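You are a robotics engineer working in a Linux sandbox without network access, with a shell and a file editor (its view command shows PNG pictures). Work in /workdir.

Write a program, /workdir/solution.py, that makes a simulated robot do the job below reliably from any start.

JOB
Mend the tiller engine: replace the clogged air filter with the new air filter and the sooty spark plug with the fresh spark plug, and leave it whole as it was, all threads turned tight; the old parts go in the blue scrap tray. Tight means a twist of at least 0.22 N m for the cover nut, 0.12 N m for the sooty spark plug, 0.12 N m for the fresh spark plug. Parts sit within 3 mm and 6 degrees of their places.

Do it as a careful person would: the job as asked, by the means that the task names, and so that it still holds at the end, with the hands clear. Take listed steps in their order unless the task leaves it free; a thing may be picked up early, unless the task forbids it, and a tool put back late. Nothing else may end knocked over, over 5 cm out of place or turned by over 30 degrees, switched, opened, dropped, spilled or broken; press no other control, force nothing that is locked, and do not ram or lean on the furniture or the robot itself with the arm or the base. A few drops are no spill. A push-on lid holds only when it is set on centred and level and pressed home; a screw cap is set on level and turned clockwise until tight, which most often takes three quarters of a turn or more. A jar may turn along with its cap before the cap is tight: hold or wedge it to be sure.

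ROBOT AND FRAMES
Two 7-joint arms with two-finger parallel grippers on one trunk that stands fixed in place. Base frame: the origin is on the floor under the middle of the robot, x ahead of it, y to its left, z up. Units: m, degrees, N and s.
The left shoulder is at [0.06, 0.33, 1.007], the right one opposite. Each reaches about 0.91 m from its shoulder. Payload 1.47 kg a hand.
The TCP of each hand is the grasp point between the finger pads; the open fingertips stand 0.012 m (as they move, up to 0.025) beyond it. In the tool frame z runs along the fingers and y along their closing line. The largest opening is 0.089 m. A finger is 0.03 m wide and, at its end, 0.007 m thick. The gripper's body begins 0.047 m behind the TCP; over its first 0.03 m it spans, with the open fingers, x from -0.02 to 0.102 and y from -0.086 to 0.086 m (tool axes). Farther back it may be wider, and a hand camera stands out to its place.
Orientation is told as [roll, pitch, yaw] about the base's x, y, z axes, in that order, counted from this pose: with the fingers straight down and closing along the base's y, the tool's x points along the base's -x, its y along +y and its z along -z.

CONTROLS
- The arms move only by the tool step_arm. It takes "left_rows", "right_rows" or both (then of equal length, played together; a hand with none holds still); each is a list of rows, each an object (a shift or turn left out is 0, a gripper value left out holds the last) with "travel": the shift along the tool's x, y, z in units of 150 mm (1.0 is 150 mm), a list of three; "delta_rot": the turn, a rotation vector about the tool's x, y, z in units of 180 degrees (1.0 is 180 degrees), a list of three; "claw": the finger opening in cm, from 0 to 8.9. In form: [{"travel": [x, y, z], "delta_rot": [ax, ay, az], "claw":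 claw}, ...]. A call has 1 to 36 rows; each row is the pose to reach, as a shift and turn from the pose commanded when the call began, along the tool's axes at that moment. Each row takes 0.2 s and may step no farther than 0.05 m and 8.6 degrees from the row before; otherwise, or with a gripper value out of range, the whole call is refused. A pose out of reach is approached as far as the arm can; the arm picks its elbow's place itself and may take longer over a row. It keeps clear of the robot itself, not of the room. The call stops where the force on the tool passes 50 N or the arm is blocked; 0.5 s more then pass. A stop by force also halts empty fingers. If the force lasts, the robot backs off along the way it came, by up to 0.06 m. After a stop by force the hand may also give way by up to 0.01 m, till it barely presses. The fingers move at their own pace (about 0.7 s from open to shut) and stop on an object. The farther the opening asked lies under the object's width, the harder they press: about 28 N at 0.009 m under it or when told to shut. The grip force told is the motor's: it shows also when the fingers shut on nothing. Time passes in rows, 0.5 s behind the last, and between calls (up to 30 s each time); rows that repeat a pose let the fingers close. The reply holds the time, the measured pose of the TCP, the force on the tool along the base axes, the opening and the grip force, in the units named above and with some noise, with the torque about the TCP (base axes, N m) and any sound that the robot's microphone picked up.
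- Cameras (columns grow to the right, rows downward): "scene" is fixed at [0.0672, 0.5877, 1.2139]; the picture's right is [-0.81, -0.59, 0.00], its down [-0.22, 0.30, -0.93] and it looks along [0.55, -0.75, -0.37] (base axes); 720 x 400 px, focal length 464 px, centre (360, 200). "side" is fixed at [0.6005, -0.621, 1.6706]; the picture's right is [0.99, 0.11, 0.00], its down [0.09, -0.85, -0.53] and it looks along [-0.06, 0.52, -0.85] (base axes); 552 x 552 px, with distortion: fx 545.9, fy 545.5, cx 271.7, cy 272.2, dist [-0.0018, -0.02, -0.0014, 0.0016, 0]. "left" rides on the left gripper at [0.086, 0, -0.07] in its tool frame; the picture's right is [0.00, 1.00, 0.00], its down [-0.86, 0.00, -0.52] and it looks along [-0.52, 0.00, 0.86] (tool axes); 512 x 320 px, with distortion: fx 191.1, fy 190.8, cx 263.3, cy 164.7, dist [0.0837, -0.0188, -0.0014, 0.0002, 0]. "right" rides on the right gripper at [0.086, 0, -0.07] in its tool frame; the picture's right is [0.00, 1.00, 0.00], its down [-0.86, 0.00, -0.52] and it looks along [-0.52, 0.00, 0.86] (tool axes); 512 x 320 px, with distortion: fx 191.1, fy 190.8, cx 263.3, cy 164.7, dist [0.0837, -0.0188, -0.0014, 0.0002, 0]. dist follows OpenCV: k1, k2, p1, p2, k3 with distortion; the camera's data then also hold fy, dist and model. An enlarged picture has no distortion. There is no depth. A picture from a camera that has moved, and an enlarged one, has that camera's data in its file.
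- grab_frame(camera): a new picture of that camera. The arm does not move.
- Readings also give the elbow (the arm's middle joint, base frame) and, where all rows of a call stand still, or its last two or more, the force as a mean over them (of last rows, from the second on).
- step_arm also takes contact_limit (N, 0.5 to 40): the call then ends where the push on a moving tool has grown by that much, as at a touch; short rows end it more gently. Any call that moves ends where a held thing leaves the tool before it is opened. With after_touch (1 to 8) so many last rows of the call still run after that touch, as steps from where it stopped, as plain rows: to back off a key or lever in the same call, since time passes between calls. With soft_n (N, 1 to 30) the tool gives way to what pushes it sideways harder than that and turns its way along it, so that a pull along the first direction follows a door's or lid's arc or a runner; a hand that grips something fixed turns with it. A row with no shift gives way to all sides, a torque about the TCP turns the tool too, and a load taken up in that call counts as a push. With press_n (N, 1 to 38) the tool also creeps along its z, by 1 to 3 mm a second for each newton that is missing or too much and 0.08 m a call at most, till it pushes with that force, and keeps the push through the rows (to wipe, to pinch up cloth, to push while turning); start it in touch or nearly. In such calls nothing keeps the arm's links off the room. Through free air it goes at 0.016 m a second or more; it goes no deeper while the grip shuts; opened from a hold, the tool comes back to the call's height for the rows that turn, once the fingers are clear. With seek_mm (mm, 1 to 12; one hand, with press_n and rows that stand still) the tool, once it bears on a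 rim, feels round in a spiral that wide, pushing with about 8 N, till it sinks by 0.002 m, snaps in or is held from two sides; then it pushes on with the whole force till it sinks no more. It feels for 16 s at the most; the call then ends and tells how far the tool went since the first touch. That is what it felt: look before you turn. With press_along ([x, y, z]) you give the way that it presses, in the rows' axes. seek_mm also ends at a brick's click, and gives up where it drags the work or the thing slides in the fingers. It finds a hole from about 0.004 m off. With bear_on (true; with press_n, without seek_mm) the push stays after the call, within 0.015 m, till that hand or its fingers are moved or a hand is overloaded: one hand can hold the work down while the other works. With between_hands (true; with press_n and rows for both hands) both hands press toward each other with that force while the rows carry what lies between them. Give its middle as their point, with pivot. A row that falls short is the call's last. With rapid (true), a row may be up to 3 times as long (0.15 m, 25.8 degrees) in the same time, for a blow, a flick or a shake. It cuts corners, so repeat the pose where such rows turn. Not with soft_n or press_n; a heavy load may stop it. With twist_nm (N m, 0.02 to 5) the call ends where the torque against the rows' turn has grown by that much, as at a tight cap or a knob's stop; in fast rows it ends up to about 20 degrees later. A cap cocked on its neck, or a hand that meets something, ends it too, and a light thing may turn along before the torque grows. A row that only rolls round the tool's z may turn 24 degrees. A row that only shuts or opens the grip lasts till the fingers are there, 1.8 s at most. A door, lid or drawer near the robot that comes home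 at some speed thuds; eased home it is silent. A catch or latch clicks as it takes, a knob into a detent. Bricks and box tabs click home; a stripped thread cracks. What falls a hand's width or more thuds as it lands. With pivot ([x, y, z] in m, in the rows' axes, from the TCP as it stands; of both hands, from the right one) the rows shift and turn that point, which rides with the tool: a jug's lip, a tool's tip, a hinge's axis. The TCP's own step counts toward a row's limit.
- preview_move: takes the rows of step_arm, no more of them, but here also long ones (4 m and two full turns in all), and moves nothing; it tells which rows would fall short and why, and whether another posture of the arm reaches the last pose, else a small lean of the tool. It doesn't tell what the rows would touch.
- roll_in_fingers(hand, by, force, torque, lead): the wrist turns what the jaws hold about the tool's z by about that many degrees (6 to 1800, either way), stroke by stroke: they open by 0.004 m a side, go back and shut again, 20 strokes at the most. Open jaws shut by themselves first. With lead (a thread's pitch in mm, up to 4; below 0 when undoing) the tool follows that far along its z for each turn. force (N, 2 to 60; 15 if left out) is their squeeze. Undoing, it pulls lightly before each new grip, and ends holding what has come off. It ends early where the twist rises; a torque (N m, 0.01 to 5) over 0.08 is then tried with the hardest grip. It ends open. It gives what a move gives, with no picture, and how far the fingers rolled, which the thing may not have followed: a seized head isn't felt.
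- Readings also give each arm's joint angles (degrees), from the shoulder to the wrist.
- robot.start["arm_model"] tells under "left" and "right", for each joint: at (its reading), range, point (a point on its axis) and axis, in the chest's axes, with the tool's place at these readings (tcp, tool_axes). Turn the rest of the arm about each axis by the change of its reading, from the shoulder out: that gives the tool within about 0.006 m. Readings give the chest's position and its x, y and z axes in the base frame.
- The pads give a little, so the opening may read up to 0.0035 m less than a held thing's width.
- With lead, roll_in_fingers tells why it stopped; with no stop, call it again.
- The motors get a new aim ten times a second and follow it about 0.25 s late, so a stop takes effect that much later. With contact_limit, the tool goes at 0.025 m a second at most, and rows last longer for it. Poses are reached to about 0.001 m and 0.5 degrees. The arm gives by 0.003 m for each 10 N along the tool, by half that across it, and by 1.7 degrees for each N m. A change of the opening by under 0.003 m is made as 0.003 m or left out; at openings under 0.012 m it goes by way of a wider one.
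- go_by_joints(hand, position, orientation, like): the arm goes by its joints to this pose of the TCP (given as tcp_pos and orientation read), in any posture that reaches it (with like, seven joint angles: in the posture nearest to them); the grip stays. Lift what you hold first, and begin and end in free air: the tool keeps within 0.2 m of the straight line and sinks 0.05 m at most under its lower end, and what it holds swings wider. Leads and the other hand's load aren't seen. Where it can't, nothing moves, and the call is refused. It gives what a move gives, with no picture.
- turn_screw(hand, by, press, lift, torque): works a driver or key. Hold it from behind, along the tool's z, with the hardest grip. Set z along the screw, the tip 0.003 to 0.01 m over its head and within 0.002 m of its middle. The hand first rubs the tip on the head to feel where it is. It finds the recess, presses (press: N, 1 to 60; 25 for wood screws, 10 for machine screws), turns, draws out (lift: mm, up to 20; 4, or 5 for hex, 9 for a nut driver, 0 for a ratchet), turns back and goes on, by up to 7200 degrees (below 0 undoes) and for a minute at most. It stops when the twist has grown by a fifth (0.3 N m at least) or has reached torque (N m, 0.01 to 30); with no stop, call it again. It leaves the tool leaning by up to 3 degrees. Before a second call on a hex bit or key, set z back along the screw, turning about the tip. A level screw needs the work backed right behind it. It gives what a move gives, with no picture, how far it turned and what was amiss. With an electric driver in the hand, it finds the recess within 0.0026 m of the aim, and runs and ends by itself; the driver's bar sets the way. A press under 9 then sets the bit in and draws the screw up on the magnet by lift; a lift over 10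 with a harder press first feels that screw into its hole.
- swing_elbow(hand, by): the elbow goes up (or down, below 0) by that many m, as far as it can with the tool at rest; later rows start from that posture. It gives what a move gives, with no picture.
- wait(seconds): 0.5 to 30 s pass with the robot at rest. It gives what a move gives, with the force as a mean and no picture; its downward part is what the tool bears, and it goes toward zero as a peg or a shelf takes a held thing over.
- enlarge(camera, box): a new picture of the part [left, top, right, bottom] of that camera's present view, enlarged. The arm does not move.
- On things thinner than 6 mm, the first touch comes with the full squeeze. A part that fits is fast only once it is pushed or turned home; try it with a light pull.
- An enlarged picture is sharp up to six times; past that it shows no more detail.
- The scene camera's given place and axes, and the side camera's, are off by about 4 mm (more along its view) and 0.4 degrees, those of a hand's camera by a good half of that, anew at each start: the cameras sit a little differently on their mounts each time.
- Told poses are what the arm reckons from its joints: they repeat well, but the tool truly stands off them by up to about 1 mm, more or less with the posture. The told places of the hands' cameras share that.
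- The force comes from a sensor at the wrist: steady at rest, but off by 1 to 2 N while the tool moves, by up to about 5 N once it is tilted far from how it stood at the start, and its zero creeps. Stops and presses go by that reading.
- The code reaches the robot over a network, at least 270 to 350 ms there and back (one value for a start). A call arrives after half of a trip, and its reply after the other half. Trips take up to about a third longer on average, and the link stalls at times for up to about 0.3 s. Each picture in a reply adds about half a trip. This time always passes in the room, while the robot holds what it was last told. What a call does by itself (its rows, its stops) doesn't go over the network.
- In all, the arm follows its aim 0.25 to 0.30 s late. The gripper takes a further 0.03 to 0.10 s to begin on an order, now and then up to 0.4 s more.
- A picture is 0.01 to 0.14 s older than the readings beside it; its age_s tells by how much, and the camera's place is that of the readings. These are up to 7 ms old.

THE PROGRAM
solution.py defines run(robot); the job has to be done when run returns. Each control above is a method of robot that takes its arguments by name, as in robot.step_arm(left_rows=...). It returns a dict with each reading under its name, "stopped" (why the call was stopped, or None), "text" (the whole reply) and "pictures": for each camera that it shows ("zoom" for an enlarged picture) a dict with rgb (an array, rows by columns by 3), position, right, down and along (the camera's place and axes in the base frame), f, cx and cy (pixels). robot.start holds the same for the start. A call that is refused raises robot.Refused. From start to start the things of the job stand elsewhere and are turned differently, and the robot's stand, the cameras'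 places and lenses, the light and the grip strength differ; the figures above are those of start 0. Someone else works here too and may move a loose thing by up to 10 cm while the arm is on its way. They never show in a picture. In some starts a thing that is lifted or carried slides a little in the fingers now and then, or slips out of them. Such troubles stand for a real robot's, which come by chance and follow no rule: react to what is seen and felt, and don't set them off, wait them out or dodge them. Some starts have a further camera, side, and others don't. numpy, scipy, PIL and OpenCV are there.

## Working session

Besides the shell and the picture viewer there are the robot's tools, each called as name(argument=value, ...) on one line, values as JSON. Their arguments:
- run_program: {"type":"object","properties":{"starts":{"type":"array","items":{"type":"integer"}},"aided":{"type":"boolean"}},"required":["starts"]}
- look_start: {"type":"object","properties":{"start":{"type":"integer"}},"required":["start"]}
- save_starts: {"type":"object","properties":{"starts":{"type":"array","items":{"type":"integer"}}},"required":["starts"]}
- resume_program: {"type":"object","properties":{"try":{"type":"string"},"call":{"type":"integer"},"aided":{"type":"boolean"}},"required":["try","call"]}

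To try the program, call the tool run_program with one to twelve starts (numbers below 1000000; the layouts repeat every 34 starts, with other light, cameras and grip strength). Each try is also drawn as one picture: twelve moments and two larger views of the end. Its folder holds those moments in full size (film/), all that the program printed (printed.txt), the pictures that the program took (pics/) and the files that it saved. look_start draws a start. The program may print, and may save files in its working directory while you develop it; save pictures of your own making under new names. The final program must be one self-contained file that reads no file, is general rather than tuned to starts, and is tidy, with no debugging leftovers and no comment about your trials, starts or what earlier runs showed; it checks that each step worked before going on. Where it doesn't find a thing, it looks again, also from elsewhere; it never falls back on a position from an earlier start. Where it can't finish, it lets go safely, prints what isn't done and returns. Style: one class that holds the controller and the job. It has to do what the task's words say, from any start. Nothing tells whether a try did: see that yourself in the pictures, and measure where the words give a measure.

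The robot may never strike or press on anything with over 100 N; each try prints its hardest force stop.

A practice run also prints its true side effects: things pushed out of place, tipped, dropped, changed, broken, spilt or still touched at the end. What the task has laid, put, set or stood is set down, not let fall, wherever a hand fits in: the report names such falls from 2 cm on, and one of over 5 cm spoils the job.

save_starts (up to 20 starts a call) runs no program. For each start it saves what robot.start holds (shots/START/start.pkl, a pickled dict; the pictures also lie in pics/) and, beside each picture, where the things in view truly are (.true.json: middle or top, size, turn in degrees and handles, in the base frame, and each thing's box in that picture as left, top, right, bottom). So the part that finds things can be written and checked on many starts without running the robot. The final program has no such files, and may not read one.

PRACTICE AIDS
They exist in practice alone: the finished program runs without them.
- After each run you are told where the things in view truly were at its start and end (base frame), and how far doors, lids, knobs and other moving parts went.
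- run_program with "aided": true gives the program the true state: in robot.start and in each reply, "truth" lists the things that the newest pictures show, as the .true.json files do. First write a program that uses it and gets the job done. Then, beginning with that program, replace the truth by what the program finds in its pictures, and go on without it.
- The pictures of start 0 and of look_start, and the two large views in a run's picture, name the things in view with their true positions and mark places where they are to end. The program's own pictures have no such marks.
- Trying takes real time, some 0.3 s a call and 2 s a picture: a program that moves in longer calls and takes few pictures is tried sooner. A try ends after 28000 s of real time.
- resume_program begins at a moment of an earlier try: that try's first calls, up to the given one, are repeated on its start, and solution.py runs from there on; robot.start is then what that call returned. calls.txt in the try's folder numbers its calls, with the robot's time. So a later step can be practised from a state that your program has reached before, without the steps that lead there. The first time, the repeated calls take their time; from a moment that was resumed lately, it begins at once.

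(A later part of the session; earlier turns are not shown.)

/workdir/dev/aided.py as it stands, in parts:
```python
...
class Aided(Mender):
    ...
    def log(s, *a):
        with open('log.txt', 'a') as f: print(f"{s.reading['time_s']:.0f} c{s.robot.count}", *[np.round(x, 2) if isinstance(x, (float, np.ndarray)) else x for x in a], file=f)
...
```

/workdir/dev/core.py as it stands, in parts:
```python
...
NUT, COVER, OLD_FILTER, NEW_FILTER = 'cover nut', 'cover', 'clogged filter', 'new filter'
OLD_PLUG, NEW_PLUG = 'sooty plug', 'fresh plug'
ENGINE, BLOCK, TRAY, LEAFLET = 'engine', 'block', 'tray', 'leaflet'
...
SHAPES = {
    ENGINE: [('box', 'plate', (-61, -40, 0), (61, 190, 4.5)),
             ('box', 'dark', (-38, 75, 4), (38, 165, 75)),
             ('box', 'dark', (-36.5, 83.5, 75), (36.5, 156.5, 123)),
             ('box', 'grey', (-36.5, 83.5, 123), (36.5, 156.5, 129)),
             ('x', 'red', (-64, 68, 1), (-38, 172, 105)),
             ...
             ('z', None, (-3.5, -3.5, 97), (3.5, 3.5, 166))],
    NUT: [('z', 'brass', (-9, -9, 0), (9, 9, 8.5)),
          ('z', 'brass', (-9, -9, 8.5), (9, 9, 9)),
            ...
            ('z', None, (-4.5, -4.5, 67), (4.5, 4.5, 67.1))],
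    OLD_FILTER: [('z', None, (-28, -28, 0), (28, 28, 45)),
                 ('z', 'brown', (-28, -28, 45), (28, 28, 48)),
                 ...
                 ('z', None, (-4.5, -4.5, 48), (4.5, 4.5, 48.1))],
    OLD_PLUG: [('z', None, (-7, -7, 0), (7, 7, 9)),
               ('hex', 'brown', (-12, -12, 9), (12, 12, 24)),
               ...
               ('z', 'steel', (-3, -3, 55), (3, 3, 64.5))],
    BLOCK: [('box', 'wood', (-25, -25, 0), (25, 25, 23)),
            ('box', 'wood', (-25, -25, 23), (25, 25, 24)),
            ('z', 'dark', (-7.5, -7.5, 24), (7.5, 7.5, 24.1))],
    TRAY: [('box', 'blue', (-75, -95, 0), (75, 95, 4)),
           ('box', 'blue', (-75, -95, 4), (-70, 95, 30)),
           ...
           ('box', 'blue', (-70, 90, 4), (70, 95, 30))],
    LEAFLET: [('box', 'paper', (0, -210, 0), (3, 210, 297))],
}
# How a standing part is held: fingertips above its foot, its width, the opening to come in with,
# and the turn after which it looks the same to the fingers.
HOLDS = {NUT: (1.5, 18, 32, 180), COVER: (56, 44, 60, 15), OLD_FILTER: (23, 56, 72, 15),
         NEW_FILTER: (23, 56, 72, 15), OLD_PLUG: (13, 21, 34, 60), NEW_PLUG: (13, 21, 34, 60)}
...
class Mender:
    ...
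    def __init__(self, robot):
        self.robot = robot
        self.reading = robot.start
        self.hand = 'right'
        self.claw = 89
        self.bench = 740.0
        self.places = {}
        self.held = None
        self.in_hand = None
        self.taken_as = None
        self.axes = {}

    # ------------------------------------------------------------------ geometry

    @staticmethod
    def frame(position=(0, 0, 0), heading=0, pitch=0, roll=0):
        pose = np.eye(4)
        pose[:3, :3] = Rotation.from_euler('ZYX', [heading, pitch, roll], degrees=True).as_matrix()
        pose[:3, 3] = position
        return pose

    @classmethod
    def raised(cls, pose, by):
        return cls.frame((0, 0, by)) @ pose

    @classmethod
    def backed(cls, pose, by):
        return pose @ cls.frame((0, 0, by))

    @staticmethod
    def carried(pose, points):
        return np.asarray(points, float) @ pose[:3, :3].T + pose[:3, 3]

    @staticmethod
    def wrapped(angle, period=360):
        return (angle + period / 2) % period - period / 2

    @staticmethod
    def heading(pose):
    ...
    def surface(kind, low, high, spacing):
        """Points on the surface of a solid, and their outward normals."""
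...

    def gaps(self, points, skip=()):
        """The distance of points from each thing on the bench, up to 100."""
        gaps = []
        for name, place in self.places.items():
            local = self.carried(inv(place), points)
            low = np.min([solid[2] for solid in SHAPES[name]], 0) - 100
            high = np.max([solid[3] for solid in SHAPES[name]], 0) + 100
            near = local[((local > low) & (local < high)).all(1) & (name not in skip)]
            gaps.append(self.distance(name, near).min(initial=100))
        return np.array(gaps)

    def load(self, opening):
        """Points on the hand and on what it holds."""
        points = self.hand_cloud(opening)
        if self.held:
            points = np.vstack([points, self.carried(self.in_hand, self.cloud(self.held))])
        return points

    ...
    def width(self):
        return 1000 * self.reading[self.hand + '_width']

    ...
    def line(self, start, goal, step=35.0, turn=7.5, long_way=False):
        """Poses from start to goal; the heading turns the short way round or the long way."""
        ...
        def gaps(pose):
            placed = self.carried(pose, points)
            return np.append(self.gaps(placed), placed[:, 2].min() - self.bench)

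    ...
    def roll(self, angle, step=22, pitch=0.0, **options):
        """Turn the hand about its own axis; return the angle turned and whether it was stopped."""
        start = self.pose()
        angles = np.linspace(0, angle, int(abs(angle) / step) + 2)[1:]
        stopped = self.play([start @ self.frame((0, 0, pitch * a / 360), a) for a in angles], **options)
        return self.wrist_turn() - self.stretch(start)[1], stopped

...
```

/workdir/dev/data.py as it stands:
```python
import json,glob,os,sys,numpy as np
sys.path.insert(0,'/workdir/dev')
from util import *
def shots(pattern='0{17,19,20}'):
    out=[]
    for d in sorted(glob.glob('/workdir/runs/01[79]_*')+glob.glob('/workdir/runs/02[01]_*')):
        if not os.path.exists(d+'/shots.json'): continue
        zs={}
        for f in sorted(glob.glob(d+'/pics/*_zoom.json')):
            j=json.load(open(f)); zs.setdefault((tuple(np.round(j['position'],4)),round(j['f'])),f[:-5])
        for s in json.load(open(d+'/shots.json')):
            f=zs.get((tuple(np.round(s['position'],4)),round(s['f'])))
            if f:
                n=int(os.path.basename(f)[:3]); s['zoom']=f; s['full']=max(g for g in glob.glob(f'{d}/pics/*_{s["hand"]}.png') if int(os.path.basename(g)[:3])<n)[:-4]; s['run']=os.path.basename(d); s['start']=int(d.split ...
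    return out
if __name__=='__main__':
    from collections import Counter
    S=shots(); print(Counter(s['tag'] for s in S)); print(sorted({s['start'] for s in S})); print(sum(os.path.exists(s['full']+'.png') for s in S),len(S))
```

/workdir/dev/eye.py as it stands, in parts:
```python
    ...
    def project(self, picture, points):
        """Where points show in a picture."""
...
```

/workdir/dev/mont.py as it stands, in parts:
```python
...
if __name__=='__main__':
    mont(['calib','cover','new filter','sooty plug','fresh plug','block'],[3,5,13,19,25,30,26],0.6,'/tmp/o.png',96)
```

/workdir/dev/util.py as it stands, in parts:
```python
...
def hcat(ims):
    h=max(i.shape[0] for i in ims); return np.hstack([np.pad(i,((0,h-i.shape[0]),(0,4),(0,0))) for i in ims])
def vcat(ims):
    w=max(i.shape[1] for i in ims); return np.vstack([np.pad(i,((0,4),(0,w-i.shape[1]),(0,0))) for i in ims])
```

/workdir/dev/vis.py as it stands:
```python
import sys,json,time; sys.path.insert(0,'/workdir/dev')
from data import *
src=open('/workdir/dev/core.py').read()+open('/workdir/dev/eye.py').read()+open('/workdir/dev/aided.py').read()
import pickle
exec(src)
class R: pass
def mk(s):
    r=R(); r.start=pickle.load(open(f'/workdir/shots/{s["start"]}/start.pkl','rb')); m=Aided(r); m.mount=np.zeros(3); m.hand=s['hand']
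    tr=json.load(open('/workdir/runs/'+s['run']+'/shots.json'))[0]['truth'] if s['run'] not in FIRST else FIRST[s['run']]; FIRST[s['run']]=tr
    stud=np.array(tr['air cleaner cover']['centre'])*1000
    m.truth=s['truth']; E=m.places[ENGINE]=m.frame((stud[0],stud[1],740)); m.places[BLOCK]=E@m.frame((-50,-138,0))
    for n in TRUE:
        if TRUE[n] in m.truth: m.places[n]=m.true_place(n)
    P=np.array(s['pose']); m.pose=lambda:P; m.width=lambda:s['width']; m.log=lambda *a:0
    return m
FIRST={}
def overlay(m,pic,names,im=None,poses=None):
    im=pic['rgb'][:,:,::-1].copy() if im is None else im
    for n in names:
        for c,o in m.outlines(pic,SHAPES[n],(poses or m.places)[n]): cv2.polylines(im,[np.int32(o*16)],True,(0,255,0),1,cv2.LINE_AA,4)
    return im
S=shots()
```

```bash
cd /workdir; cat > /tmp/ed.py <<'E'
p='/workdir/dev/core.py'; s=open(p).read()
def rep(a,b,n=1):
    global s
    assert s.count(a)==n,(a,s.count(a)); s=s.replace(a,b)
s=s.replace("'dark'","'black'")
rep("# How a standing part is held",'''# A colour is a range of four log ratios: lightness, red to green and blue to green, all against
# the grey bench, and lightness against the surroundings.
ANY = (-9, 9)
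COLOURS = {'black': ((-9, -0.4), (-0.08, 0.14), (-0.14, 0.1), ANY),
           'grey': ((-0.7, 0.1), (-0.06, 0.06), (-0.1, 0.06), ANY),
           'plate': ((-9, -0.2), (-0.3, -0.04), (0.0, 0.2), ANY),
           'red': (ANY, (0.35, 9), (-0.3, 0.1), ANY),
           'orange': ((-1.0, 9), (0.42, 9), (-9, -0.35), ANY),
           'brown': ((-9, -0.3), (0.13, 0.5), (-0.35, -0.02), ANY),
           'brass': (ANY, (0.02, 0.38), (-9, -0.4), ANY),
           'wood': ((-0.8, 9), (0.08, 0.32), (-0.5, -0.17), ANY),
           'blue': (ANY, (-9, -0.05), (0.18, 9), ANY),
           'cream': ((-0.3, 9), (-0.03, 0.1), (-0.25, -0.04), ANY),
           'paper': (ANY, (-0.03, 9), (-9, -0.04), ANY),
           'white': (ANY, (-0.08, 0.1), (-0.13, 0.08), (0.08, 9)),
           'steel': (ANY, (-0.12, 0.12), (-0.15, 0.15), (-9, -0.04))}
SOFTNESS = (0.15, 0.04, 0.04, 0.12)
# How a standing part is held''')
rep("        self.axes = {}\n","        self.axes = {}\n        self.mount = np.zeros(3)\n")
open(p,'w').write(s)
E
python3 /tmp/ed.py
cat >> dev/eye.py <<'E'

    def in_view(self, picture, others):
        """The part of a picture that neither the fingers nor some other things fill."""
        mask = np.ones(picture['rgb'].shape[:2], np.float32)
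        fingers = [('box', None, np.multiply(low, (1, side, 1)), np.multiply(high, (1, side, 1)))
                   for low, high in self.finger(self.width()) for side in (-1, 1)]
        for solids, pose in [(fingers, self.pose())] + [(SHAPES[name], self.places[name]) for name in others]:
            for _, outline in self.outlines(picture, solids, pose):
                cv2.fillConvexPoly(mask, np.int32(outline), 0)
        return cv2.erode(mask, np.ones((5, 5)))

    def balance(self, picture):
        """Take the grey of the bench from a whole picture."""
        pixels = picture['rgb'][self.in_view(picture, self.places) > 0]
        self.grey = np.median(pixels[pixels.mean(1) >= np.percentile(pixels.mean(1), 45)], 0)

    def study(self, picture, name, middle, others):
        """Maps of a picture: how well each pixel suits the colours of a thing, and how the edges run."""
        shown = self.in_view(picture, others)
        logs = np.float32(np.log((picture['rgb'] + 8.0) / (self.grey + 8)))
        logs = cv2.GaussianBlur(logs, (0, 0), 0.8)
        light, red, blue = logs.mean(2), logs[..., 0] - logs[..., 1], logs[..., 2] - logs[..., 1]
        bench = np.float32(shown * (np.hypot(red, blue) < 0.08) * (np.abs(light) < 0.7) + 1e-4)
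        span = (int(70 * picture['f'] / norm(middle - 1000 * np.array(picture['position']))) | 1,) * 2
        features = np.dstack([light, red, blue, light - cv2.blur(light * bench, span) / cv2.blur(bench, span)])
        maps = {}
        for colour in {solid[1] for solid in SHAPES[name]} - {None}:
            low, high = np.float32(COLOURS[colour]).T
            maps[colour] = shown * np.clip((np.minimum(features - low, high - features) / np.float32(SOFTNESS)).min(2), -1, 1)
        across, down = (cv2.Sobel(logs, -1, *order, scale=1 / 8) for order in ((1, 0), (0, 1)))
        edges = np.dstack([(across ** 2 - down ** 2).sum(2), 2 * (across * down).sum(2)])
        maps['edges'] = edges * (shown / ((across ** 2 + down ** 2).sum(2) + 0.002))[..., None]
        return maps

    def sketch(self, picture, name, pose):
        """Draw a thing as the picture would show it: a layer for each map, and the corner of the drawing."""
        outlines = self.outlines(picture, SHAPES[name], pose)
        points = np.clip(np.vstack([outline for _, outline in outlines]), -60, np.add(picture['rgb'].shape[1::-1], 60))
        corner = np.floor(points.min(0)) - 1
        size = np.int32(points.max(0) - corner + 2)[::-1]
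        colours, labels, edges = [None], np.zeros(size, np.uint8), np.zeros((*size, 2), np.float32)
        for colour, outline in outlines:
            colours += [colour] * (colour not in colours)
            fixed = np.int32(16 * (outline - corner))
            cv2.fillConvexPoly(labels, fixed, colours.index(colour), shift=4)
            cv2.fillConvexPoly(edges, fixed, (0, 0), shift=4)
            run = np.roll(outline, 1, 0) - outline
            for start, end, angle in zip(fixed.tolist(), np.roll(fixed, 1, 0).tolist(), 2 * np.arctan2(run[:, 1], run[:, 0], dtype=float)):
                cv2.line(edges, start, end, (-np.cos(angle), -np.sin(angle)), shift=4)
        layers = {colour: np.float32(labels == index) / max(np.count_nonzero(labels), 1)
                  for index, colour in enumerate(colours) if colour}
        layers['edges'] = edges / max(np.count_nonzero(edges.any(2)), 1)
        return layers, corner

    def match(self, picture, maps, name, pose, radius):
        """Shift a thing over the bench, by up to a radius, to where it suits the maps best; return score and pose."""
        layers, corner = self.sketch(picture, name, pose)
        pixels = self.project(picture, self.middle(name, pose) + np.eye(3) * (1, 1, 0))
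        slope = (pixels[:2] - pixels[2]).T
        margin = np.int32(np.minimum(radius * np.abs(slope).sum(1), 150)) + 1
        size = layers['edges'].shape[1::-1] + 2 * margin
        crop = np.column_stack([np.eye(2), margin - corner])
        parts = {key: cv2.matchTemplate(cv2.warpAffine(maps[key], crop, size, flags=cv2.INTER_NEAREST), layer, cv2.TM_CCORR)
                 for key, layer in layers.items()}
        scores = cv2.GaussianBlur(sum(parts.values()), (0, 0), 1)
        _, score, _, peak = cv2.minMaxLoc(scores)
        self.parts = {k: round(float(v[peak[1], peak[0]]), 2) for k, v in parts.items()}
        return score, self.frame(np.append(np.linalg.lstsq(slope, peak - margin, rcond=None)[0], 0)) @ pose

    def middle(self, name, pose):
        corners = np.vstack([solid[2:] for solid in SHAPES[name]])
        return self.carried(pose, (corners.min(0) + corners.max(0)) / 2)

    def turned(self, name, pose, angle):
        """A pose turned about the upright through the thing's middle."""
        middle = self.middle(name, pose)
        return self.frame(middle, angle) @ self.frame(-middle) @ pose

    def recognise(self, picture, name, guesses, radius, others=()):
        """The score and pose of the best match near any of some guesses."""
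        maps = self.study(picture, name, self.middle(name, guesses[0]), others)

        def best(poses, within):
            return max((self.match(picture, maps, name, pose, within) for pose in poses), key=lambda found: found[0])

        score, pose = best(guesses, radius)
        for step in (6, 3, 1.5, 0.7):
            angles = (0,) if name in ROUND else (0, -step, step)
            score, pose = best([self.turned(name, pose, angle) for angle in angles], 2 * step + 2)
        return score, pose
E
python3 - <<'E'
p='/workdir/dev/core.py'; s=open(p).read()
i=s.index("    @classmethod\n    def hand_cloud"); j=s.index("    def gaps(self")
s=s[:i]+'''    @staticmethod
    def finger(opening):
        """The boxes that make up a finger; it draws back as it opens."""
        pad, tip, link = opening / 2, 0.0026 * (opening - 20) ** 2, 54 + 0.36 * opening
        return [((-15.5, pad, tip), (15.5, pad + 7, tip + 45)), ((-8, pad + 7, tip + 4), (8, pad + 14, tip + 45)),
                ((-14, pad, tip + 42), (14, pad + 20, tip + 62)), ((-14, pad, tip + 60), (14, (pad + 20 + link) / 2, 90)),
                ((-14, 40, 80), (14, link, 115))]

    @classmethod
    def hand_cloud(cls, opening):
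        """Points on the hand."""
        finger = np.vstack([cls.surface('box', *box, spacing)[0]
                            for box, spacing in zip(cls.finger(opening), (5, 7, 10, 10, 10))])
        body = np.vstack([cls.surface('box', *box)[0] for box in HAND])
        return np.vstack([finger, finger * (1, -1, 1), body])

'''+s[j:]
s=s.replace("# A colour is a range","""ROUND = (COVER, OLD_FILTER, NEW_FILTER)
# The hand without its fingers: boxes, and the spacing of the points that stand for them.
HAND = [((-26, -50, 72), (26, 50, 110), 10), ((-38, -50, 110), (38, 50, 190), 14),
        ((-57, -17, 105), (-34, 17, 153), 12), ((76, -21, 92), (110, 21, 131), 10),
        ((36, -20, 118), (90, 20, 155), 14), ((-48, -48, 190), (48, 48, 320), 24)]
# A colour is a range""")
open(p,'w').write(s)
E
cd dev; cat > v2.py <<'E'
from vis import *
from collections import defaultdict
cv2.setNumThreads(1)
rng=np.random.default_rng(0); res=[]
part=int(sys.argv[1])
for i,s in enumerate(S):
    n={'calib':NUT,'block':BLOCK}.get(s['tag'],s['tag'])
    if n not in SHAPES or s['start']%2!=part: continue
    m=mk(s); z=load(s['zoom']); f=load(s['full'])
    if n not in m.places: continue
    T=m.places.pop(n); oneng=T[2,3]>800
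    if n==OLD_FILTER and not oneng or n==OLD_PLUG and T[2,2]<.9: oth=[]
    elif oneng or n==TRAY or T[2,2]>.9 and n==NEW_PLUG: oth=[]
    else: oth=[k for k in m.places if k in (ENGINE,BLOCK,TRAY)]
    m.balance(f); t=time.time()
    per=1 if n in ROUND else 360 if T[2,2]<.5 else {NUT:180,TRAY:180,BLOCK:90}.get(n,60)
    G=m.frame(np.append(rng.uniform(-8,8,2),0))@m.turned(n,T,rng.uniform(-7,7))
    sc,P=m.recognise(z,n,[m.turned(n,G,a) for a in range(0,per,15)],15,oth)
    e=m.middle(n,P)-m.middle(n,T); H=np.array(s['pose'])
    dh=m.wrapped(np.degrees(Rotation.from_matrix(P[:3,:3]@T[:3,:3].T).as_rotvec()[2]),per)
    # error as a shift of the camera across its view
    ax=np.array([z['right'],z['down']]); fx=np.array([f['right'],f['down']])
    res.append(dict(i=i,run=s['run'],n=n,kind=n+(' eng' if oneng else '')+(' ly' if T[2,2]<.5 else ''),sc=sc,e=e.tolist(),c=(fx@e).tolist(),dh=dh,t=time.time()-t,parts=m.parts,P=P.tolist(),oth=oth))
json.dump(res,open(f'/tmp/v2_{part}.json','w'))
E
cat > v2s.py <<'E'
import json,numpy as np
from collections import defaultdict
R=json.load(open('/tmp/v2_0.json'))+json.load(open('/tmp/v2_1.json'))
off={}
for run in {r['run'] for r in R}:
    c=[r['c'] for r in R if r['run']==run and r['kind']=='cover nut eng']
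    off[run]=np.median(c,0) if c else None
K=defaultdict(list)
for r in R:
    if off[r['run']] is not None: r['d']=np.array(r['c'])-off[r['run']]; K[r['kind']].append(r)
f=lambda a:' '.join(f'{x:5.2f}' for x in a)
for k,v in sorted(K.items()):
    d=np.array([r['d'] for r in v]); print(f'{k:22s}{len(v):3d} score',f(np.percentile([r['sc'] for r in v],[0,10,50])),'bias',f(np.median(d,0)),'err',f(np.percentile(np.linalg.norm(d,axis=1),[50,90,100])),'dh',f(np.percentile([abs(r['dh']) for r in v],[50,100])),'t %.2f'%np.mean([r['t'] for r in v]),'edge %.2f'%np.median([r['parts']['edges'] for r in v]), 'worst',max(v,key=lambda r:np.linalg.norm(r['d']))['i'],min(v,key=lambda r:r['sc'])['i'])
print({k[4:]:np.round(v,1).tolist() for k,v in sorted(off.items()) if v is not None and k.startswith('020')})
E
export OMP_NUM_THREADS=1 OPENBLAS_NUM_THREADS=1; time (python3 v2.py 0 & python3 v2.py 1; wait); python3 v2s.py
```

```text
Traceback (most recent call last):
  File "/workdir/dev/v2.py", line 18, in <module>
    sc,P=m.recognise(z,n,[m.turned(n,G,a) for a in range(0,per,15)],15,oth)
         ~~~~~~~~~~~^^^^^^^^^^^^^^^^^^^^^^^^^^^^^^^^^^^^^^^^^^^^^^^^^^^^^^^
  File "<string>", line 999, in recognise
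  File "<string>", line 997, in best
  File "<string>", line 997, in <genexpr>
  File "<string>", line 976, in match
cv2.error: OpenCV(4.12.0) /io/opencv/modules/imgproc/src/templmatch.cpp:1168: error: (-215:Assertion failed) (depth == CV_8U || depth == CV_32F) && type == _templ.type() && _img.dims() <= 2 in function 'matchTemplate'

Traceback (most recent call last):
  File "/workdir/dev/v2.py", line 18, in <module>
    sc,P=m.recognise(z,n,[m.turned(n,G,a) for a in range(0,per,15)],15,oth)
         ~~~~~~~~~~~^^^^^^^^^^^^^^^^^^^^^^^^^^^^^^^^^^^^^^^^^^^^^^^^^^^^^^^
  File "<string>", line 999, in recognise
  File "<string>", line 997, in best
  File "<string>", line 997, in <genexpr>
  File "<string>", line 976, in match
cv2.error: OpenCV(4.12.0) /io/opencv/modules/imgproc/src/templmatch.cpp:1168: error: (-215:Assertion failed) (depth == CV_8U || depth == CV_32F) && type == _templ.type() && _img.dims() <= 2 in function 'matchTemplate'


real	0m0.563s
user	0m0.813s
sys	0m0.197s
Traceback (most recent call last):
  File "/workdir/dev/v2s.py", line 3, in <module>
    R=json.load(open('/tmp/v2_0.json'))+json.load(open('/tmp/v2_1.json'))
                ~~~~^^^^^^^^^^^^^^^^^^
FileNotFoundError: [Errno 2] No such file or directory: '/tmp/v2_0.json'
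```

```bash
cd /workdir/dev; sed -i 's|np.float32(labels == index) / max(np.count_nonzero(labels), 1)|np.float32((labels == index) / max(np.count_nonzero(labels), 1))|; s|layers\[.edges.\] = edges / max(np.count_nonzero(edges.any(2)), 1)|layers["edges"] = np.float32(edges / max(np.count_nonzero(edges.any(2)), 1))|' eye.py; export OMP_NUM_THREADS=1 OPENBLAS_NUM_THREADS=1; time (python3 v2.py 0 & python3 v2.py 1; wait); python3 v2s.py
```

```text
block                  14 score  0.93  1.12  1.42 bias -0.00  0.82 err  0.86  1.83  2.52 dh  0.16  1.14 t 0.22 edge 0.67 worst 450 702
clogged filter         24 score  1.26  1.33  1.68 bias  0.13  0.75 err  1.24  2.50  3.31 dh  0.25  0.49 t 0.07 edge 0.77 worst 430 712
clogged filter eng     29 score  1.09  1.10  1.31 bias  0.38  0.09 err  1.18  2.08  3.23 dh  0.22  0.49 t 0.07 edge 0.55 worst 141 456
cover                  34 score  0.74  0.94  1.16 bias  0.10 -2.34 err  2.65  3.36  4.42 dh  0.24  0.48 t 0.08 edge 0.34 worst 108 622
cover eng              29 score  0.76  0.99  1.19 bias  0.57 -2.89 err  3.31  3.90  4.35 dh  0.25  0.50 t 0.08 edge 0.36 worst 139 85
cover nut              36 score  0.00  0.93  1.10 bias  0.08 -0.08 err  0.74  2.05 10.57 dh  0.42 61.36 t 0.13 edge 0.63 worst 202 202
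cover nut eng          77 score  0.42  0.86  1.12 bias  0.00  0.00 err  0.82  1.62  3.35 dh  0.61  5.06 t 0.13 edge 0.53 worst 115 48
fresh plug              9 score -0.05 -0.02  0.12 bias -0.10 -0.28 err  2.20 46.38 53.15 dh  1.33 19.66 t 0.12 edge 0.45 worst 667 537
fresh plug ly          45 score  0.40  0.46  0.78 bias  0.05 -0.03 err  1.63 10.26 20.53 dh  0.88 178.04 t 0.30 edge 0.41 worst 443 768
new filter             35 score  0.49  1.18  1.56 bias  0.29  0.26 err  1.12  2.09  2.58 dh  0.22  0.48 t 0.07 edge 0.73 worst 106 105
sooty plug eng         25 score  0.95  1.05  1.16 bias -0.14 -0.22 err  0.90  1.76  2.17 dh  1.45  5.54 t 0.12 edge 0.53 worst 437 251
sooty plug ly          16 score  0.94  0.98  1.08 bias  0.23  1.12 err  1.53  3.04  3.73 dh 166.44 179.24 t 0.32 edge 0.48 worst 156 533
tray                   46 score  0.48  0.51  0.79 bias  1.63  1.80 err  3.96  7.87  8.79 dh  0.26  2.42 t 0.28 edge 0.46 worst 143 531
{'start10': [1.0, -2.4], 'start13': [-2.0, -3.2], 'start19': [1.4, -2.6], 'start21': [-0.0, -1.1], 'start24': [0.2, -1.0], 'start25': [0.4, -0.8], 'start26': [0.5, -3.1], 'start29': [1.7, -1.9], 'start3': [0.8, -2.1], 'start30': [-0.9, -0.3], 'start5': [-0.6, -1.7], 'start6': [-0.6, -4.6]}
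real	0m48.399s
user	1m11.979s
sys	0m2.837s
```

```bash
cd /workdir/dev; cat > v3.py <<'E'
from vis import *
R_=json.load(open('/tmp/v2_0.json'))+json.load(open('/tmp/v2_1.json')); R_={r['i']:r for r in R_}
ims=[]
for i in map(int,sys.argv[1:]):
    r=R_[i]; s=S[i]; m=mk(s); z=load(s['zoom'])
    im=overlay(m,z,[r['n']],poses={r['n']:np.array(r['P'])})
    v=m.in_view(z,r['oth']); im[v==0]=im[v==0]*0.6+np.array([90,0,0])
    im=im[:,96:416].copy(); cv2.putText(im,f"{i} {r['sc']:.2f}",(3,14),0,.5,(0,255,255),1); ims.append(cv2.resize(im,(280,280),interpolation=cv2.INTER_AREA)); print(i,s['run'],r['parts'])
cv2.imwrite('/tmp/o.png',vcat([hcat(ims[k:k+5]) for k in range(0,len(ims),5)]))
E
python3 - <<'E'
import json,numpy as np
R=json.load(open('/tmp/v2_0.json'))+json.load(open('/tmp/v2_1.json'))
print([(r['i'],round(r['sc'],2),round(np.linalg.norm(r['e'])),round(r['dh'])) for r in R if r['kind']=='fresh plug ly' and (abs(r['dh'])>4 or r['sc']<.55 or np.linalg.norm(r['e'])>5)])
E
python3 v3.py 108 139 202 48 115 667 443 768 156 143
```

```text
[(601, 0.64, 8, -1), (695, 0.54, 10, -157), (747, 1.04, 5, 0), (748, 0.67, 11, 1), (161, 0.7, 7, -3), (287, 0.61, 6, 0), (442, 0.43, 10, 3), (443, 0.65, 18, 178), (474, 0.7, 9, -1), (563, 0.99, 1, 13), (564, 1.01, 1, 13), (565, 1.01, 1, 14), (566, 1.0, 1, 13), (567, 0.8, 2, 13), (632, 0.46, 7, 34), (633, 0.41, 29, 89), (634, 0.46, 19, 71), (635, 0.46, 19, 81), (757, 0.98, 1, 13), (758, 1.0, 1, 14), (759, 0.98, 1, 13), (760, 0.99, 1, 13), (765, 0.48, 22, 66), (766, 0.49, 18, 79), (767, 0.43, 26, 100), (768, 0.4, 19, 80)]
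108 019_start11 {'black': 0.79, 'edges': 0.26}
139 019_start19 {'black': 0.86, 'edges': 0.27}
202 019_start29 {'brass': 0.0, 'edges': 0.0}
48 017_start5 {'brass': 0.03, 'edges': 0.41}
115 019_start13 {'brass': 0.7, 'edges': 0.52}
667 020_start3 {'steel': 0.04, 'white': -0.0, 'edges': 0.04}
443 020_start13 {'steel': 0.61, 'white': -0.04, 'edges': 0.09}
768 021_start29 {'steel': 0.29, 'white': 0.08, 'edges': 0.03}
156 019_start19 {'brown': 0.26, 'black': 0.28, 'edges': 0.48}
143 019_start19 {'blue': 0.31, 'edges': 0.54}
```

View /tmp/o.png

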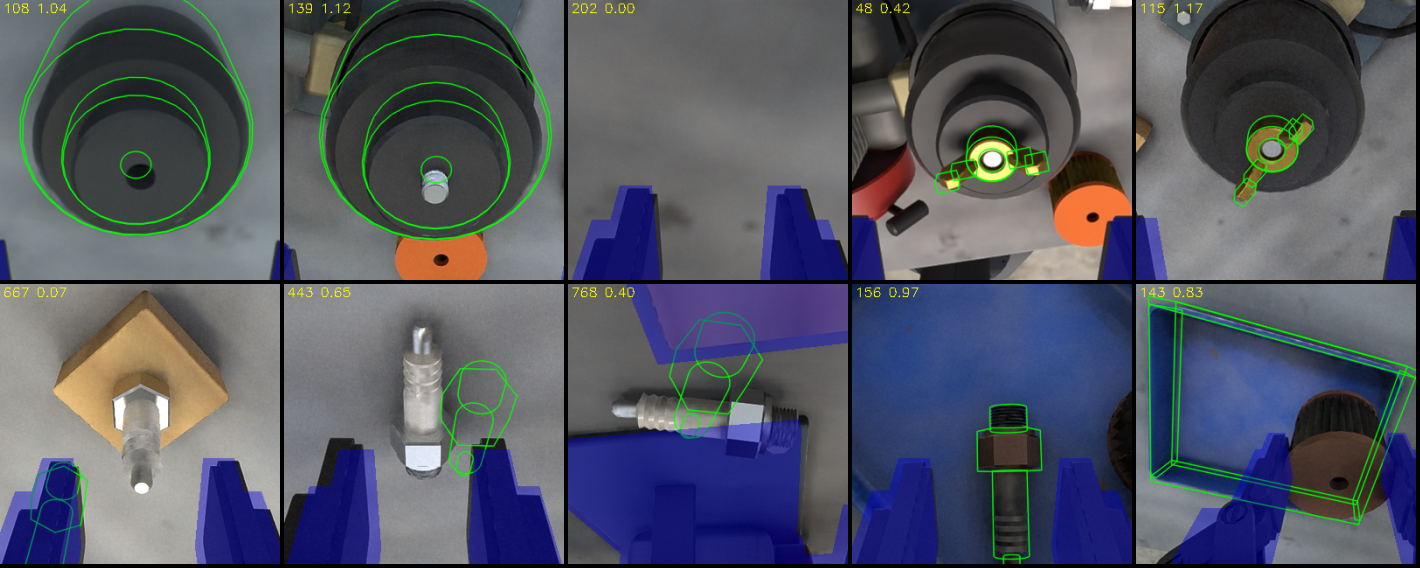

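```bash
cd /workdir/dev; cat > v4.py <<'E'
from vis import *
cv2.setNumThreads(1)
R_=json.load(open('/tmp/v2_0.json'))+json.load(open('/tmp/v2_1.json'))
def cyl(c,r,a,b,k='z'): return (k,c,(-r,-r,a),(r,r,b))
M={
 'cover':(dict(r0=35,h0=52,r1=34,h1=53,rk=21,hk=66,rt=20,ht=67,rh=4.5),lambda p:[cyl('black',p['r0'],0,p['h0']),cyl('black',p['r1'],p['h1']-.1,p['h1']),cyl('black',p['rk'],p['h1'],p['hk']),cyl('black',p['rt'],66.9,67),cyl(None,p['rh'],67,67.1)]),
 'cover nut':(dict(r=9,h=9,rh=4.7,t=2,a0=6,a1=14,hz=14,b0=12,b1=19),lambda p:[cyl('brass',p['r'],0,p['h']-.5),cyl('brass',p['r'],p['h']-.5,p['h']),cyl(None,p['rh'],p['h'],p['h']+.1)]+[('box','brass',(min(s*x0,s*x1),-p['t'],z0),(max(s*x0,s*x1),p['t'],z1)) for s in(-1,1) for x0,x1,z0,z1 in((p['a0'],p['a1'],p['h'],p['hz']),(p['b0'],p['b1'],p['hz'],20))]),
 'new filter':(dict(r=28,h=45,r0=28,rh=4.5),lambda p:[cyl(None,p['r0'],0,p['h']),cyl('orange',p['r'],p['h'],48),cyl(None,p['rh'],48,48.1)]),
 'fresh plug ly':(dict(rt=7,a=9,rg=9,b=11,rx=12,c=24,ri=6.5,d=41,rr=6,e=55,rn=3,f=64.5),lambda p:[cyl(None,p['rt'],0,p['a']),cyl(None,p['rg'],p['a'],p['b']),cyl(None,p['rx'],p['b'],p['c'],'hex'),cyl('white',p['ri'],p['c'],p['d']),cyl('white',p['rr'],p['d'],p['e']),cyl(None,p['rn'],p['e'],p['f'])]),
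 'tray':(dict(x=75,y=95,h=30,t=4,f=4),lambda p:[('box','blue',(-p['x'],-p['y'],0),(p['x'],p['y'],p['f'])),('box','blue',(-p['x'],-p['y'],p['f']),(p['t']-p['x'],p['y'],p['h'])),('box','blue',(p['x']-p['t'],-p['y'],p['f']),(p['x'],p['y'],p['h'])),('box','blue',(-p['x'],-p['y'],p['f']),(p['x'],p['t']-p['y'],p['h'])),('box','blue',(-p['x'],p['y']-p['t'],p['f']),(p['x'],p['y'],p['h']))]),
 'block':(dict(r=25,h=24,rh=7.5),lambda p:[('box','wood',(-p['r'],-p['r'],0),(p['r'],p['r'],p['h']-1)),('box','wood',(-p['r'],-p['r'],p['h']-1),(p['r'],p['r'],p['h'])),cyl('black',p['rh'],p['h'],p['h']+.1)]),
}
for kind in sys.argv[1:]:
    p,f=M[kind]; rs=[r for r in R_ if r['kind']==kind and r['sc']>.75]; rs=rs[::max(1,len(rs)//14)]; n=rs[0]['n']
    SHAPES[n]=f(p); D=[]
    for r in rs:
        s=S[r['i']]; m=mk(s); z=load(s['zoom']); m.places.pop(n); m.balance(load(s['full'])); P=np.array(r['P'])
        D.append([m,z,m.study(z,n,m.middle(n,P),[]),P])
    def ev(p):
        SHAPES[n]=f(p); t=0
        for d in D:
            sc,P=d[0].match(d[1],d[2],n,d[3],3); t+=d[0].parts['edges']; d[3]=P
        return t/len(D)
    best=ev(p); print(kind,len(D),round(best,3))
    for step in (2,1,1,.5,.5):
        for k in p:
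            for sg in (1,-1):
                q=dict(p); q[k]+=sg*step; e=ev(q)
                if e>best+.002: best,p=e,q; break
    print(kind,round(best,3),p)
E
export OMP_NUM_THREADS=1 OPENBLAS_NUM_THREADS=1; time (python3 v4.py cover "cover nut" block & python3 v4.py "fresh plug ly" tray "new filter"; wait)
```

```text
cover 17 0.498
cover 0.62 {'r0': 35.5, 'h0': 51, 'r1': 32, 'h1': 55, 'rk': 21, 'hk': 67, 'rt': 21, 'ht': 65, 'rh': 4.5}
cover nut 17 0.628
cover nut 0.711 {'r': 8.5, 'h': 9.5, 'rh': 4.2, 't': 2, 'a0': 8, 'a1': 14, 'hz': 12.5, 'b0': 12, 'b1': 18.5}
block 14 0.664
block 0.786 {'r': 24, 'h': 25.5, 'rh': 7.5}
fresh plug ly 23 0.447
fresh plug ly 0.514 {'rt': 6.5, 'a': 10, 'rg': 7, 'b': 13, 'rx': 12, 'c': 24, 'ri': 6.5, 'd': 43.5, 'rr': 6, 'e': 55, 'rn': 2.5, 'f': 64.5}
tray 27 0.503
tray 0.542 {'x': 74, 'y': 94, 'h': 28, 't': 3, 'f': 2.5}
new filter 17 0.664
new filter 0.798 {'r': 27, 'h': 47.0, 'r0': 27, 'rh': 4.5}
real	0m32.763s
user	0m56.452s
sys	0m0.444s
```

```bash
cd /workdir/dev; cat > v5.py <<'E'
from vis import *
cv2.setNumThreads(1)
# apparent size of the block's top and the filter's top, near and far
def size(m,z,n,P,mk_):
    maps=m.study(z,n,m.middle(n,P),[]); out=[]
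    for r in np.arange(-2.5,2.6,.25):
        SHAPES[n]=mk_(r); P=m.match(z,maps,n,P,8)[1]; P=m.match(z,maps,n,P,3)[1]; out.append((m.parts['edges'],r,P))
    w=np.array([o[0] for o in out]); w=np.maximum(w-0.8*w.max(),0); return (w*[o[1] for o in out]).sum()/w.sum(), max(out,key=lambda o:o[0])[2]
B=lambda d:[('box','wood',(-25-d,-25-d,23.9),(25+d,25+d,24))]; F=lambda d:[('z','orange',(-28-d,-28-d,47.9),(28+d,28+d,48))]
for run in sorted({s['run'] for s in S if s['run'].startswith('020')}):
    line=run[4:].ljust(8)
    for n,tag,f in ((BLOCK,'block',B),(BLOCK,'overview',B),(NEW_FILTER,NEW_FILTER,F),(NEW_FILTER,'overview',F)):
        s=[s for s in S if s['run']==run and s['tag']==tag][0]; m=mk(s); z=load(s['zoom']); fu=load(s['full']); m.balance(fu); SHAPES[n]=f(0)
        if n not in m.places: line+=' '*30; continue
        d,P=size(m,z,n,m.places[n],f); e=(P-m.places[n])[:3,3]
        line+=f' | {d:5.2f} r{e@fu["right"]:5.1f} d{e@fu["down"]:5.1f}'
    print(line)
E
python3 v5.py; python3 -c "
import json
for f in ('007_right','008_zoom'):
    print({k:v for k,v in json.load(open('/workdir/runs/019_start3/pics/'+f+'.json')).items()})"
```

```text
start10  | -0.42 r  0.8 d -2.0 | -0.43 r -0.0 d -2.9 | -0.24 r  0.5 d -1.7 |  0.19 r -0.0 d -2.7
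start13  | -0.21 r -3.6 d -2.3 | -0.35 r -4.3 d -1.4 |  0.03 r -3.8 d -3.7 | -0.12 r -4.0 d -1.3
start19  | -1.03 r  2.8 d -1.7 | -0.62 r  1.4 d -1.4 | -1.02 r  2.2 d -2.2 | -0.14 r  2.7 d -2.7
start21  | -0.49 r -0.0 d -0.6 | -0.43 r -1.4 d -0.0 | -0.33 r  0.4 d -0.4 | -0.36 r -2.7 d  1.3
start24  | -1.03 r -0.0 d -1.1 | -0.81 r -1.4 d -1.4 | -1.02 r  0.0 d -0.8 | -0.69 r -2.7 d  4.0
start25  | -0.14 r  0.8 d -1.2 | -0.50 r  1.4 d  0.0 |  0.06 r -0.3 d -1.1 | -0.38 r  0.0 d  0.0
start26  | -0.64 r  1.1 d -3.1 | -0.35 r -0.0 d -2.9 | -0.58 r  1.4 d -2.5 | -0.26 r -0.0 d -2.7
start29  | -0.19 r  1.7 d -1.2 | -0.34 r  2.9 d -1.4 |  0.02 r  1.4 d -1.7 | -0.55 r -0.0 d -1.4
start3   | -0.66 r  1.7 d -1.4 | -0.65 r  1.4 d -1.4 | -0.51 r  2.2 d -1.1 | -0.33 r  1.3 d  0.0
start30  | -0.50 r -1.2 d  0.2 | -0.40 r -1.4 d  1.4 | -0.13 r -1.1 d  0.3 | -0.54 r  0.0 d  2.7
start5   | -1.13 r -0.3 d -1.1 | -0.59 r -2.9 d -0.0 | -1.30 r -0.3 d -2.0 | -0.42 r  0.0 d -2.7
start6   | -0.88 r -0.8 d -4.5 | -0.61 r -2.9 d -4.3 | -0.97 r -1.1 d -4.8 | -0.35 r -1.3 d -1.3
{'position': [0.5594, -0.1119, 1.1597], 'right': [0.4053, -0.9141, -0.0014], 'down': [-0.914, -0.4053, 0.0201], 'along': [-0.019, -0.0068, -0.9998], 'f': 191.1, 'cx': 263.3, 'cy': 164.7, 'fy': 190.8, 'dist': [0.0837, -0.0188, -0.0014, 0.0002, 0], 'model': 'radial', 'age_s': 0.035}
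{'position': [0.5593, -0.1119, 1.1596], 'right': [0.4053, -0.9141, -0.0014], 'down': [-0.9139, -0.4053, 0.0202], 'along': [-0.0191, -0.0068, -0.9998], 'f': 276.6, 'cx': 239.9, 'cy': 204.9, 'age_s': 0.022}
```

```bash
cd /workdir; cat > /tmp/ed.py <<'E'
p='/workdir/dev/core.py'; s=open(p).read()
def rep(a,b,n=1):
    global s
    assert s.count(a)==n,(a,s.count(a)); s=s.replace(a,b)
def between(a,b,new):
    global s
    i=s.index(a); j=s.index(b,i); s=s[:i]+new+s[j:]
between("    NUT: [('z'","    OLD_FILTER: [(",'''    NUT: [('z', 'brass', (-8.7, -8.7, 0), (8.7, 8.7, 9)),
          ('z', 'brass', (-8.7, -8.7, 9), (8.7, 8.7, 9.5)),
          ('z', None, (-4.3, -4.3, 9.5), (4.3, 4.3, 9.6)),
          ('box', 'brass', (-14, -2, 9.5), (-8, 2, 12.5)), ('box', 'brass', (-19, -2, 12.5), (-12, 2, 20)),
          ('box', 'brass', (8, -2, 9.5), (14, 2, 12.5)), ('box', 'brass', (12, -2, 12.5), (19, 2, 20))],
    COVER: [('z', 'black', (-36, -36, 0), (36, 36, 51)),
            ('z', 'black', (-32.5, -32.5, 54.9), (32.5, 32.5, 55)),
            ('z', 'black', (-21.3, -21.3, 55), (21.3, 21.3, 66.9)),
            ('z', 'black', (-21.3, -21.3, 66.9), (21.3, 21.3, 67)),
            ('z', None, (-4.5, -4.5, 67), (4.5, 4.5, 67.1))],
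''')
between("    OLD_PLUG: [('z'","    BLOCK: [(",'''    OLD_PLUG: [('z', 'black', (-7, -7, 0), (7, 7, 13)),
               ('hex', 'brown', (-12, -12, 13), (12, 12, 24)),
               ('z', 'black', (-6.5, -6.5, 24), (6.5, 6.5, 55)),
               ('z', None, (-2.7, -2.7, 55), (2.7, 2.7, 64.5))],
    NEW_PLUG: [('z', None, (-6.6, -6.6, 0), (6.6, 6.6, 10)),
               ('z', None, (-7.5, -7.5, 10), (7.5, 7.5, 13)),
               ('hex', None, (-12, -12, 13), (12, 12, 24)),
               ('z', 'white', (-6.5, -6.5, 24), (6.5, 6.5, 43.5)),
               ('z', 'white', (-6, -6, 43.5), (6, 6, 55)),
               ('z', None, (-2.7, -2.7, 55), (2.7, 2.7, 64.5))],
''')
s=s.replace("28, 45)","28, 46.5)")
between("    TRAY: [(","    LEAFLET: [(",'''    TRAY: [('box', 'blue', (-75, -95, 0), (75, 95, 3)),
           ('box', 'blue', (-75, -95, 3), (-71, 95, 29)), ('box', 'blue', (71, -95, 3), (75, 95, 29)),
           ('box', 'blue', (-71, -95, 3), (71, -91, 29)), ('box', 'blue', (-71, 91, 3), (71, 95, 29))],
''')
rep("""           'white': (ANY, (-0.08, 0.1), (-0.13, 0.08), (0.08, 9)),
           'steel': (ANY, (-0.12, 0.12), (-0.15, 0.15), (-9, -0.04))}""","""           'white': (ANY, (-0.08, 0.1), (-0.13, 0.08), (0.02, 9))}""")
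rep("'brass': (ANY, (0.02, 0.38), (-9, -0.4), ANY)","'brass': (ANY, (-0.1, 0.42), (-9, -0.2), ANY)")
rep("'blue': (ANY, (-9, -0.05), (0.18, 9), ANY)","'blue': (ANY, (-9, 0), (0.12, 9), ANY)")
rep("COVER: (56, 44, 60, 15)","COVER: (57, 43, 60, 15)")
open(p,'w').write(s)
p='/workdir/dev/eye.py'; s=open(p).read()
rep("""            for _, outline in self.outlines(picture, solids, pose):
                cv2.fillConvexPoly(mask""","""            for _, outline in self.outlines(picture, [solid for solid in solids if solid[3][2] > 5], pose):
                cv2.fillConvexPoly(mask""")
open(p,'w').write(s)
E
python3 /tmp/ed.py; cd dev; export OMP_NUM_THREADS=1 OPENBLAS_NUM_THREADS=1; (python3 v2.py 0 & python3 v2.py 1; wait); python3 v2s.py | head -n 13; python3 - <<'E'
import json,numpy as np
R=json.load(open('/tmp/v2_0.json'))+json.load(open('/tmp/v2_1.json'))
print([(r['i'],round(r['sc'],2),r['parts']['edges'],round(np.linalg.norm(r['e'])),round(r['dh'])) for r in R if r['kind']=='fresh plug ly' and (abs(r['dh'])>4 and abs(r['dh']-13.5)>2 or r['sc']<.8 or np.linalg.norm(r['e'])>6)])
print([(r['i'],round(r['sc'],2),r['parts']['edges'],round(np.linalg.norm(r['e'])),round(r['dh'])) for r in R if r['kind']=='fresh plug'])
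E
```

```text
block                  14 score  0.94  1.12  1.42 bias -0.09  0.73 err  0.90  1.88  2.41 dh  0.16  1.14 t 0.23 edge 0.67 worst 450 702
clogged filter         24 score  1.26  1.33  1.66 bias  0.13  0.80 err  1.21  2.47  3.36 dh  0.25  0.49 t 0.07 edge 0.75 worst 430 712
clogged filter eng     29 score  1.12  1.13  1.29 bias  0.81 -0.06 err  1.41  2.20  3.24 dh  0.22  0.49 t 0.07 edge 0.53 worst 141 327
cover                  34 score  0.75  1.22  1.41 bias  0.19 -0.13 err  0.76  1.74  2.48 dh  0.24  0.48 t 0.08 edge 0.64 worst 128 622
cover eng              29 score  0.87  1.14  1.39 bias  0.36 -1.24 err  1.59  2.30  2.83 dh  0.25  0.50 t 0.08 edge 0.60 worst 139 372
cover nut              36 score  0.00  1.27  1.42 bias  0.07  0.03 err  0.84  1.97 28.10 dh  0.44 42.84 t 0.13 edge 0.69 worst 202 202
cover nut eng          77 score  1.01  1.19  1.38 bias  0.00  0.00 err  0.71  1.62  3.22 dh  0.67  2.86 t 0.13 edge 0.56 worst 115 369
fresh plug              9 score  0.20  0.24  0.64 bias  0.20  0.92 err  4.22 38.13 57.63 dh  4.42 13.70 t 0.11 edge 0.33 worst 537 667
fresh plug ly          45 score  0.60  0.93  1.08 bias -0.29 -0.52 err  6.36  8.79 10.50 dh 13.34 179.92 t 0.26 edge 0.30 worst 158 442
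new filter             35 score  0.49  1.24  1.53 bias  0.28 -0.02 err  1.10  2.10  2.62 dh  0.22  0.48 t 0.07 edge 0.68 worst 106 105
sooty plug eng         25 score  1.04  1.12  1.26 bias -0.13 -0.38 err  0.96  1.76  2.21 dh  1.58  4.66 t 0.13 edge 0.59 worst 437 251
sooty plug ly          16 score  0.90  0.95  1.00 bias  0.13  0.43 err  1.01  2.85  3.02 dh 166.03 179.24 t 0.33 edge 0.48 worst 156 533
tray                   46 score  0.52  0.56  0.83 bias  1.55  1.39 err  3.50  7.16  8.94 dh  0.33  2.00 t 0.29 edge 0.48 worst 273 531
[(24, 1.09, 0.15, 14, -179), (258, 1.1, 0.23, 10, -1), (259, 0.93, 0.16, 8, -178), (260, 1.23, 0.3, 14, -179), (413, 1.15, 0.19, 14, -180), (534, 1.0, 0.13, 14, -176), (601, 1.11, 0.18, 17, 180), (695, 1.0, 0.14, 13, -173), (748, 1.18, 0.28, 6, -179), (158, 0.83, 0.15, 14, -175), (161, 1.1, 0.16, 17, 179), (287, 1.16, 0.21, 15, -179), (442, 0.6, 0.38, 5, 0), (443, 1.12, 0.17, 18, 179), (474, 1.08, 0.13, 18, -178), (567, 1.12, 0.17, 12, -173), (632, 0.68, 0.07, 17, 109), (633, 1.05, 0.09, 19, 89), (634, 1.04, 0.09, 19, 91), (635, 1.03, 0.09, 20, 87), (664, 1.11, 0.18, 14, 180), (765, 0.79, 0.54, 5, 1), (766, 1.02, 0.08, 19, 91), (767, 0.94, 0.07, 19, 96), (768, 1.06, 0.09, 20, 88)]
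[(416, 0.67, 0.51, 4, -1), (537, 0.55, 0.0, 59, 4), (604, 0.31, 0.03, 25, 11), (698, 1.25, 0.5, 1, 0), (751, 0.25, 0.09, 21, 6), (446, 0.64, 0.46, 6, -1), (477, 0.84, 0.46, 3, 0), (570, 0.87, 0.33, 6, -8), (667, 0.2, 0.1, 36, -14)]
```

```bash
cd /workdir; cat > /tmp/ed.py <<'E'
p='/workdir/dev/eye.py'; s=open(p).read()
def rep(a,b,n=1):
    global s
    assert s.count(a)==n,(a,s.count(a)); s=s.replace(a,b)
rep("colours, labels, edges = [None], np.zeros","colours, labels, edges = [None, None], np.zeros")
rep("colours.index(colour), shift=4)","colours.index(colour, 1), shift=4)")
rep("np.float32(edges / max(","np.float32(2 * edges / max(")
open(p,'w').write(s)
E
python3 /tmp/ed.py; cd dev; cat > v2p.py <<'E'
import json,numpy as np
R=json.load(open('/tmp/v2_0.json'))+json.load(open('/tmp/v2_1.json'))
print([(r['i'],round(r['sc'],2),r['parts']['edges'],round(np.linalg.norm(r['e'])),round(r['dh'])) for r in R if r['kind']=='fresh plug ly' and (abs(r['dh'])>4 and abs(r['dh']-13.5)>2 or r['sc']<.8 or np.linalg.norm(r['e'])>6)])
print([(r['i'],round(r['sc'],2),r['parts']['edges'],round(np.linalg.norm(r['e'])),round(r['dh'])) for r in R if r['kind']=='fresh plug'])
E
export OMP_NUM_THREADS=1 OPENBLAS_NUM_THREADS=1; (python3 v2.py 0 & python3 v2.py 1; wait); python3 v2s.py | head -n 13; python3 v2p.py
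```

```text
block                  14 score  1.42  1.58  2.04 bias -0.09  0.89 err  0.92  1.88  2.53 dh  0.16  1.14 t 0.23 edge 1.34 worst 450 702
clogged filter         24 score  1.72  1.79  2.21 bias  0.13  0.88 err  1.22  2.60  3.36 dh  0.25  0.49 t 0.07 edge 1.50 worst 430 331
clogged filter eng     29 score  1.27  1.31  1.56 bias  0.81  0.16 err  1.46  2.23  3.24 dh  0.22  0.49 t 0.07 edge 1.05 worst 141 456
cover                  34 score  1.11  1.74  2.02 bias  0.19  0.10 err  0.76  1.80  2.46 dh  0.24  0.48 t 0.08 edge 1.31 worst 128 622
cover eng              29 score  1.27  1.63  1.93 bias  0.36 -1.02 err  1.45  2.19  2.94 dh  0.25  0.50 t 0.08 edge 1.20 worst 139 372
cover nut              36 score  0.00  1.73  1.95 bias  0.08  0.14 err  0.84  1.99 22.43 dh  0.38 50.16 t 0.13 edge 1.39 worst 202 202
cover nut eng          77 score  1.39  1.52  1.81 bias  0.00  0.00 err  0.78  1.53  3.05 dh  0.54  3.00 t 0.13 edge 1.14 worst 115 369
fresh plug              9 score  0.58  0.62  0.94 bias -0.06 -0.66 err  1.10  1.92  2.16 dh  0.75  3.54 t 0.11 edge 0.95 worst 446 751
fresh plug ly          45 score  0.81  1.01  1.14 bias  0.16  0.27 err  1.25  3.01  7.14 dh  0.40 178.14 t 0.27 edge 1.02 worst 22 442
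new filter             35 score  0.84  1.48  1.89 bias  0.17  0.12 err  1.20  2.08  2.60 dh  0.22  0.48 t 0.07 edge 1.37 worst 106 105
sooty plug eng         25 score  1.46  1.52  1.70 bias -0.13 -0.26 err  1.04  1.69  2.50 dh  1.30  3.31 t 0.13 edge 1.16 worst 437 18
sooty plug ly          16 score  1.30  1.32  1.44 bias  0.13  0.51 err  1.09  2.89  3.02 dh 165.77 179.24 t 0.33 edge 0.97 worst 156 502
tray                   46 score  0.86  0.89  1.31 bias  2.28  1.57 err  4.05  7.48  8.68 dh  0.38  2.00 t 0.29 edge 0.95 worst 10 154
[(22, 0.83, 0.56, 8, 178), (748, 1.12, 0.95, 9, 0), (161, 1.03, 0.78, 7, -1), (474, 1.07, 0.8, 8, 0)]
[(416, 0.99, 1.02, 4, -1), (537, 0.63, 0.85, 3, 2), (604, 0.82, 0.91, 4, -2), (698, 1.27, 1.01, 1, 0), (751, 0.58, 0.82, 7, 4), (446, 0.94, 0.95, 6, -1), (477, 1.02, 0.91, 3, 0), (570, 1.06, 0.97, 2, -1), (667, 0.68, 0.95, 2, 1)]
```

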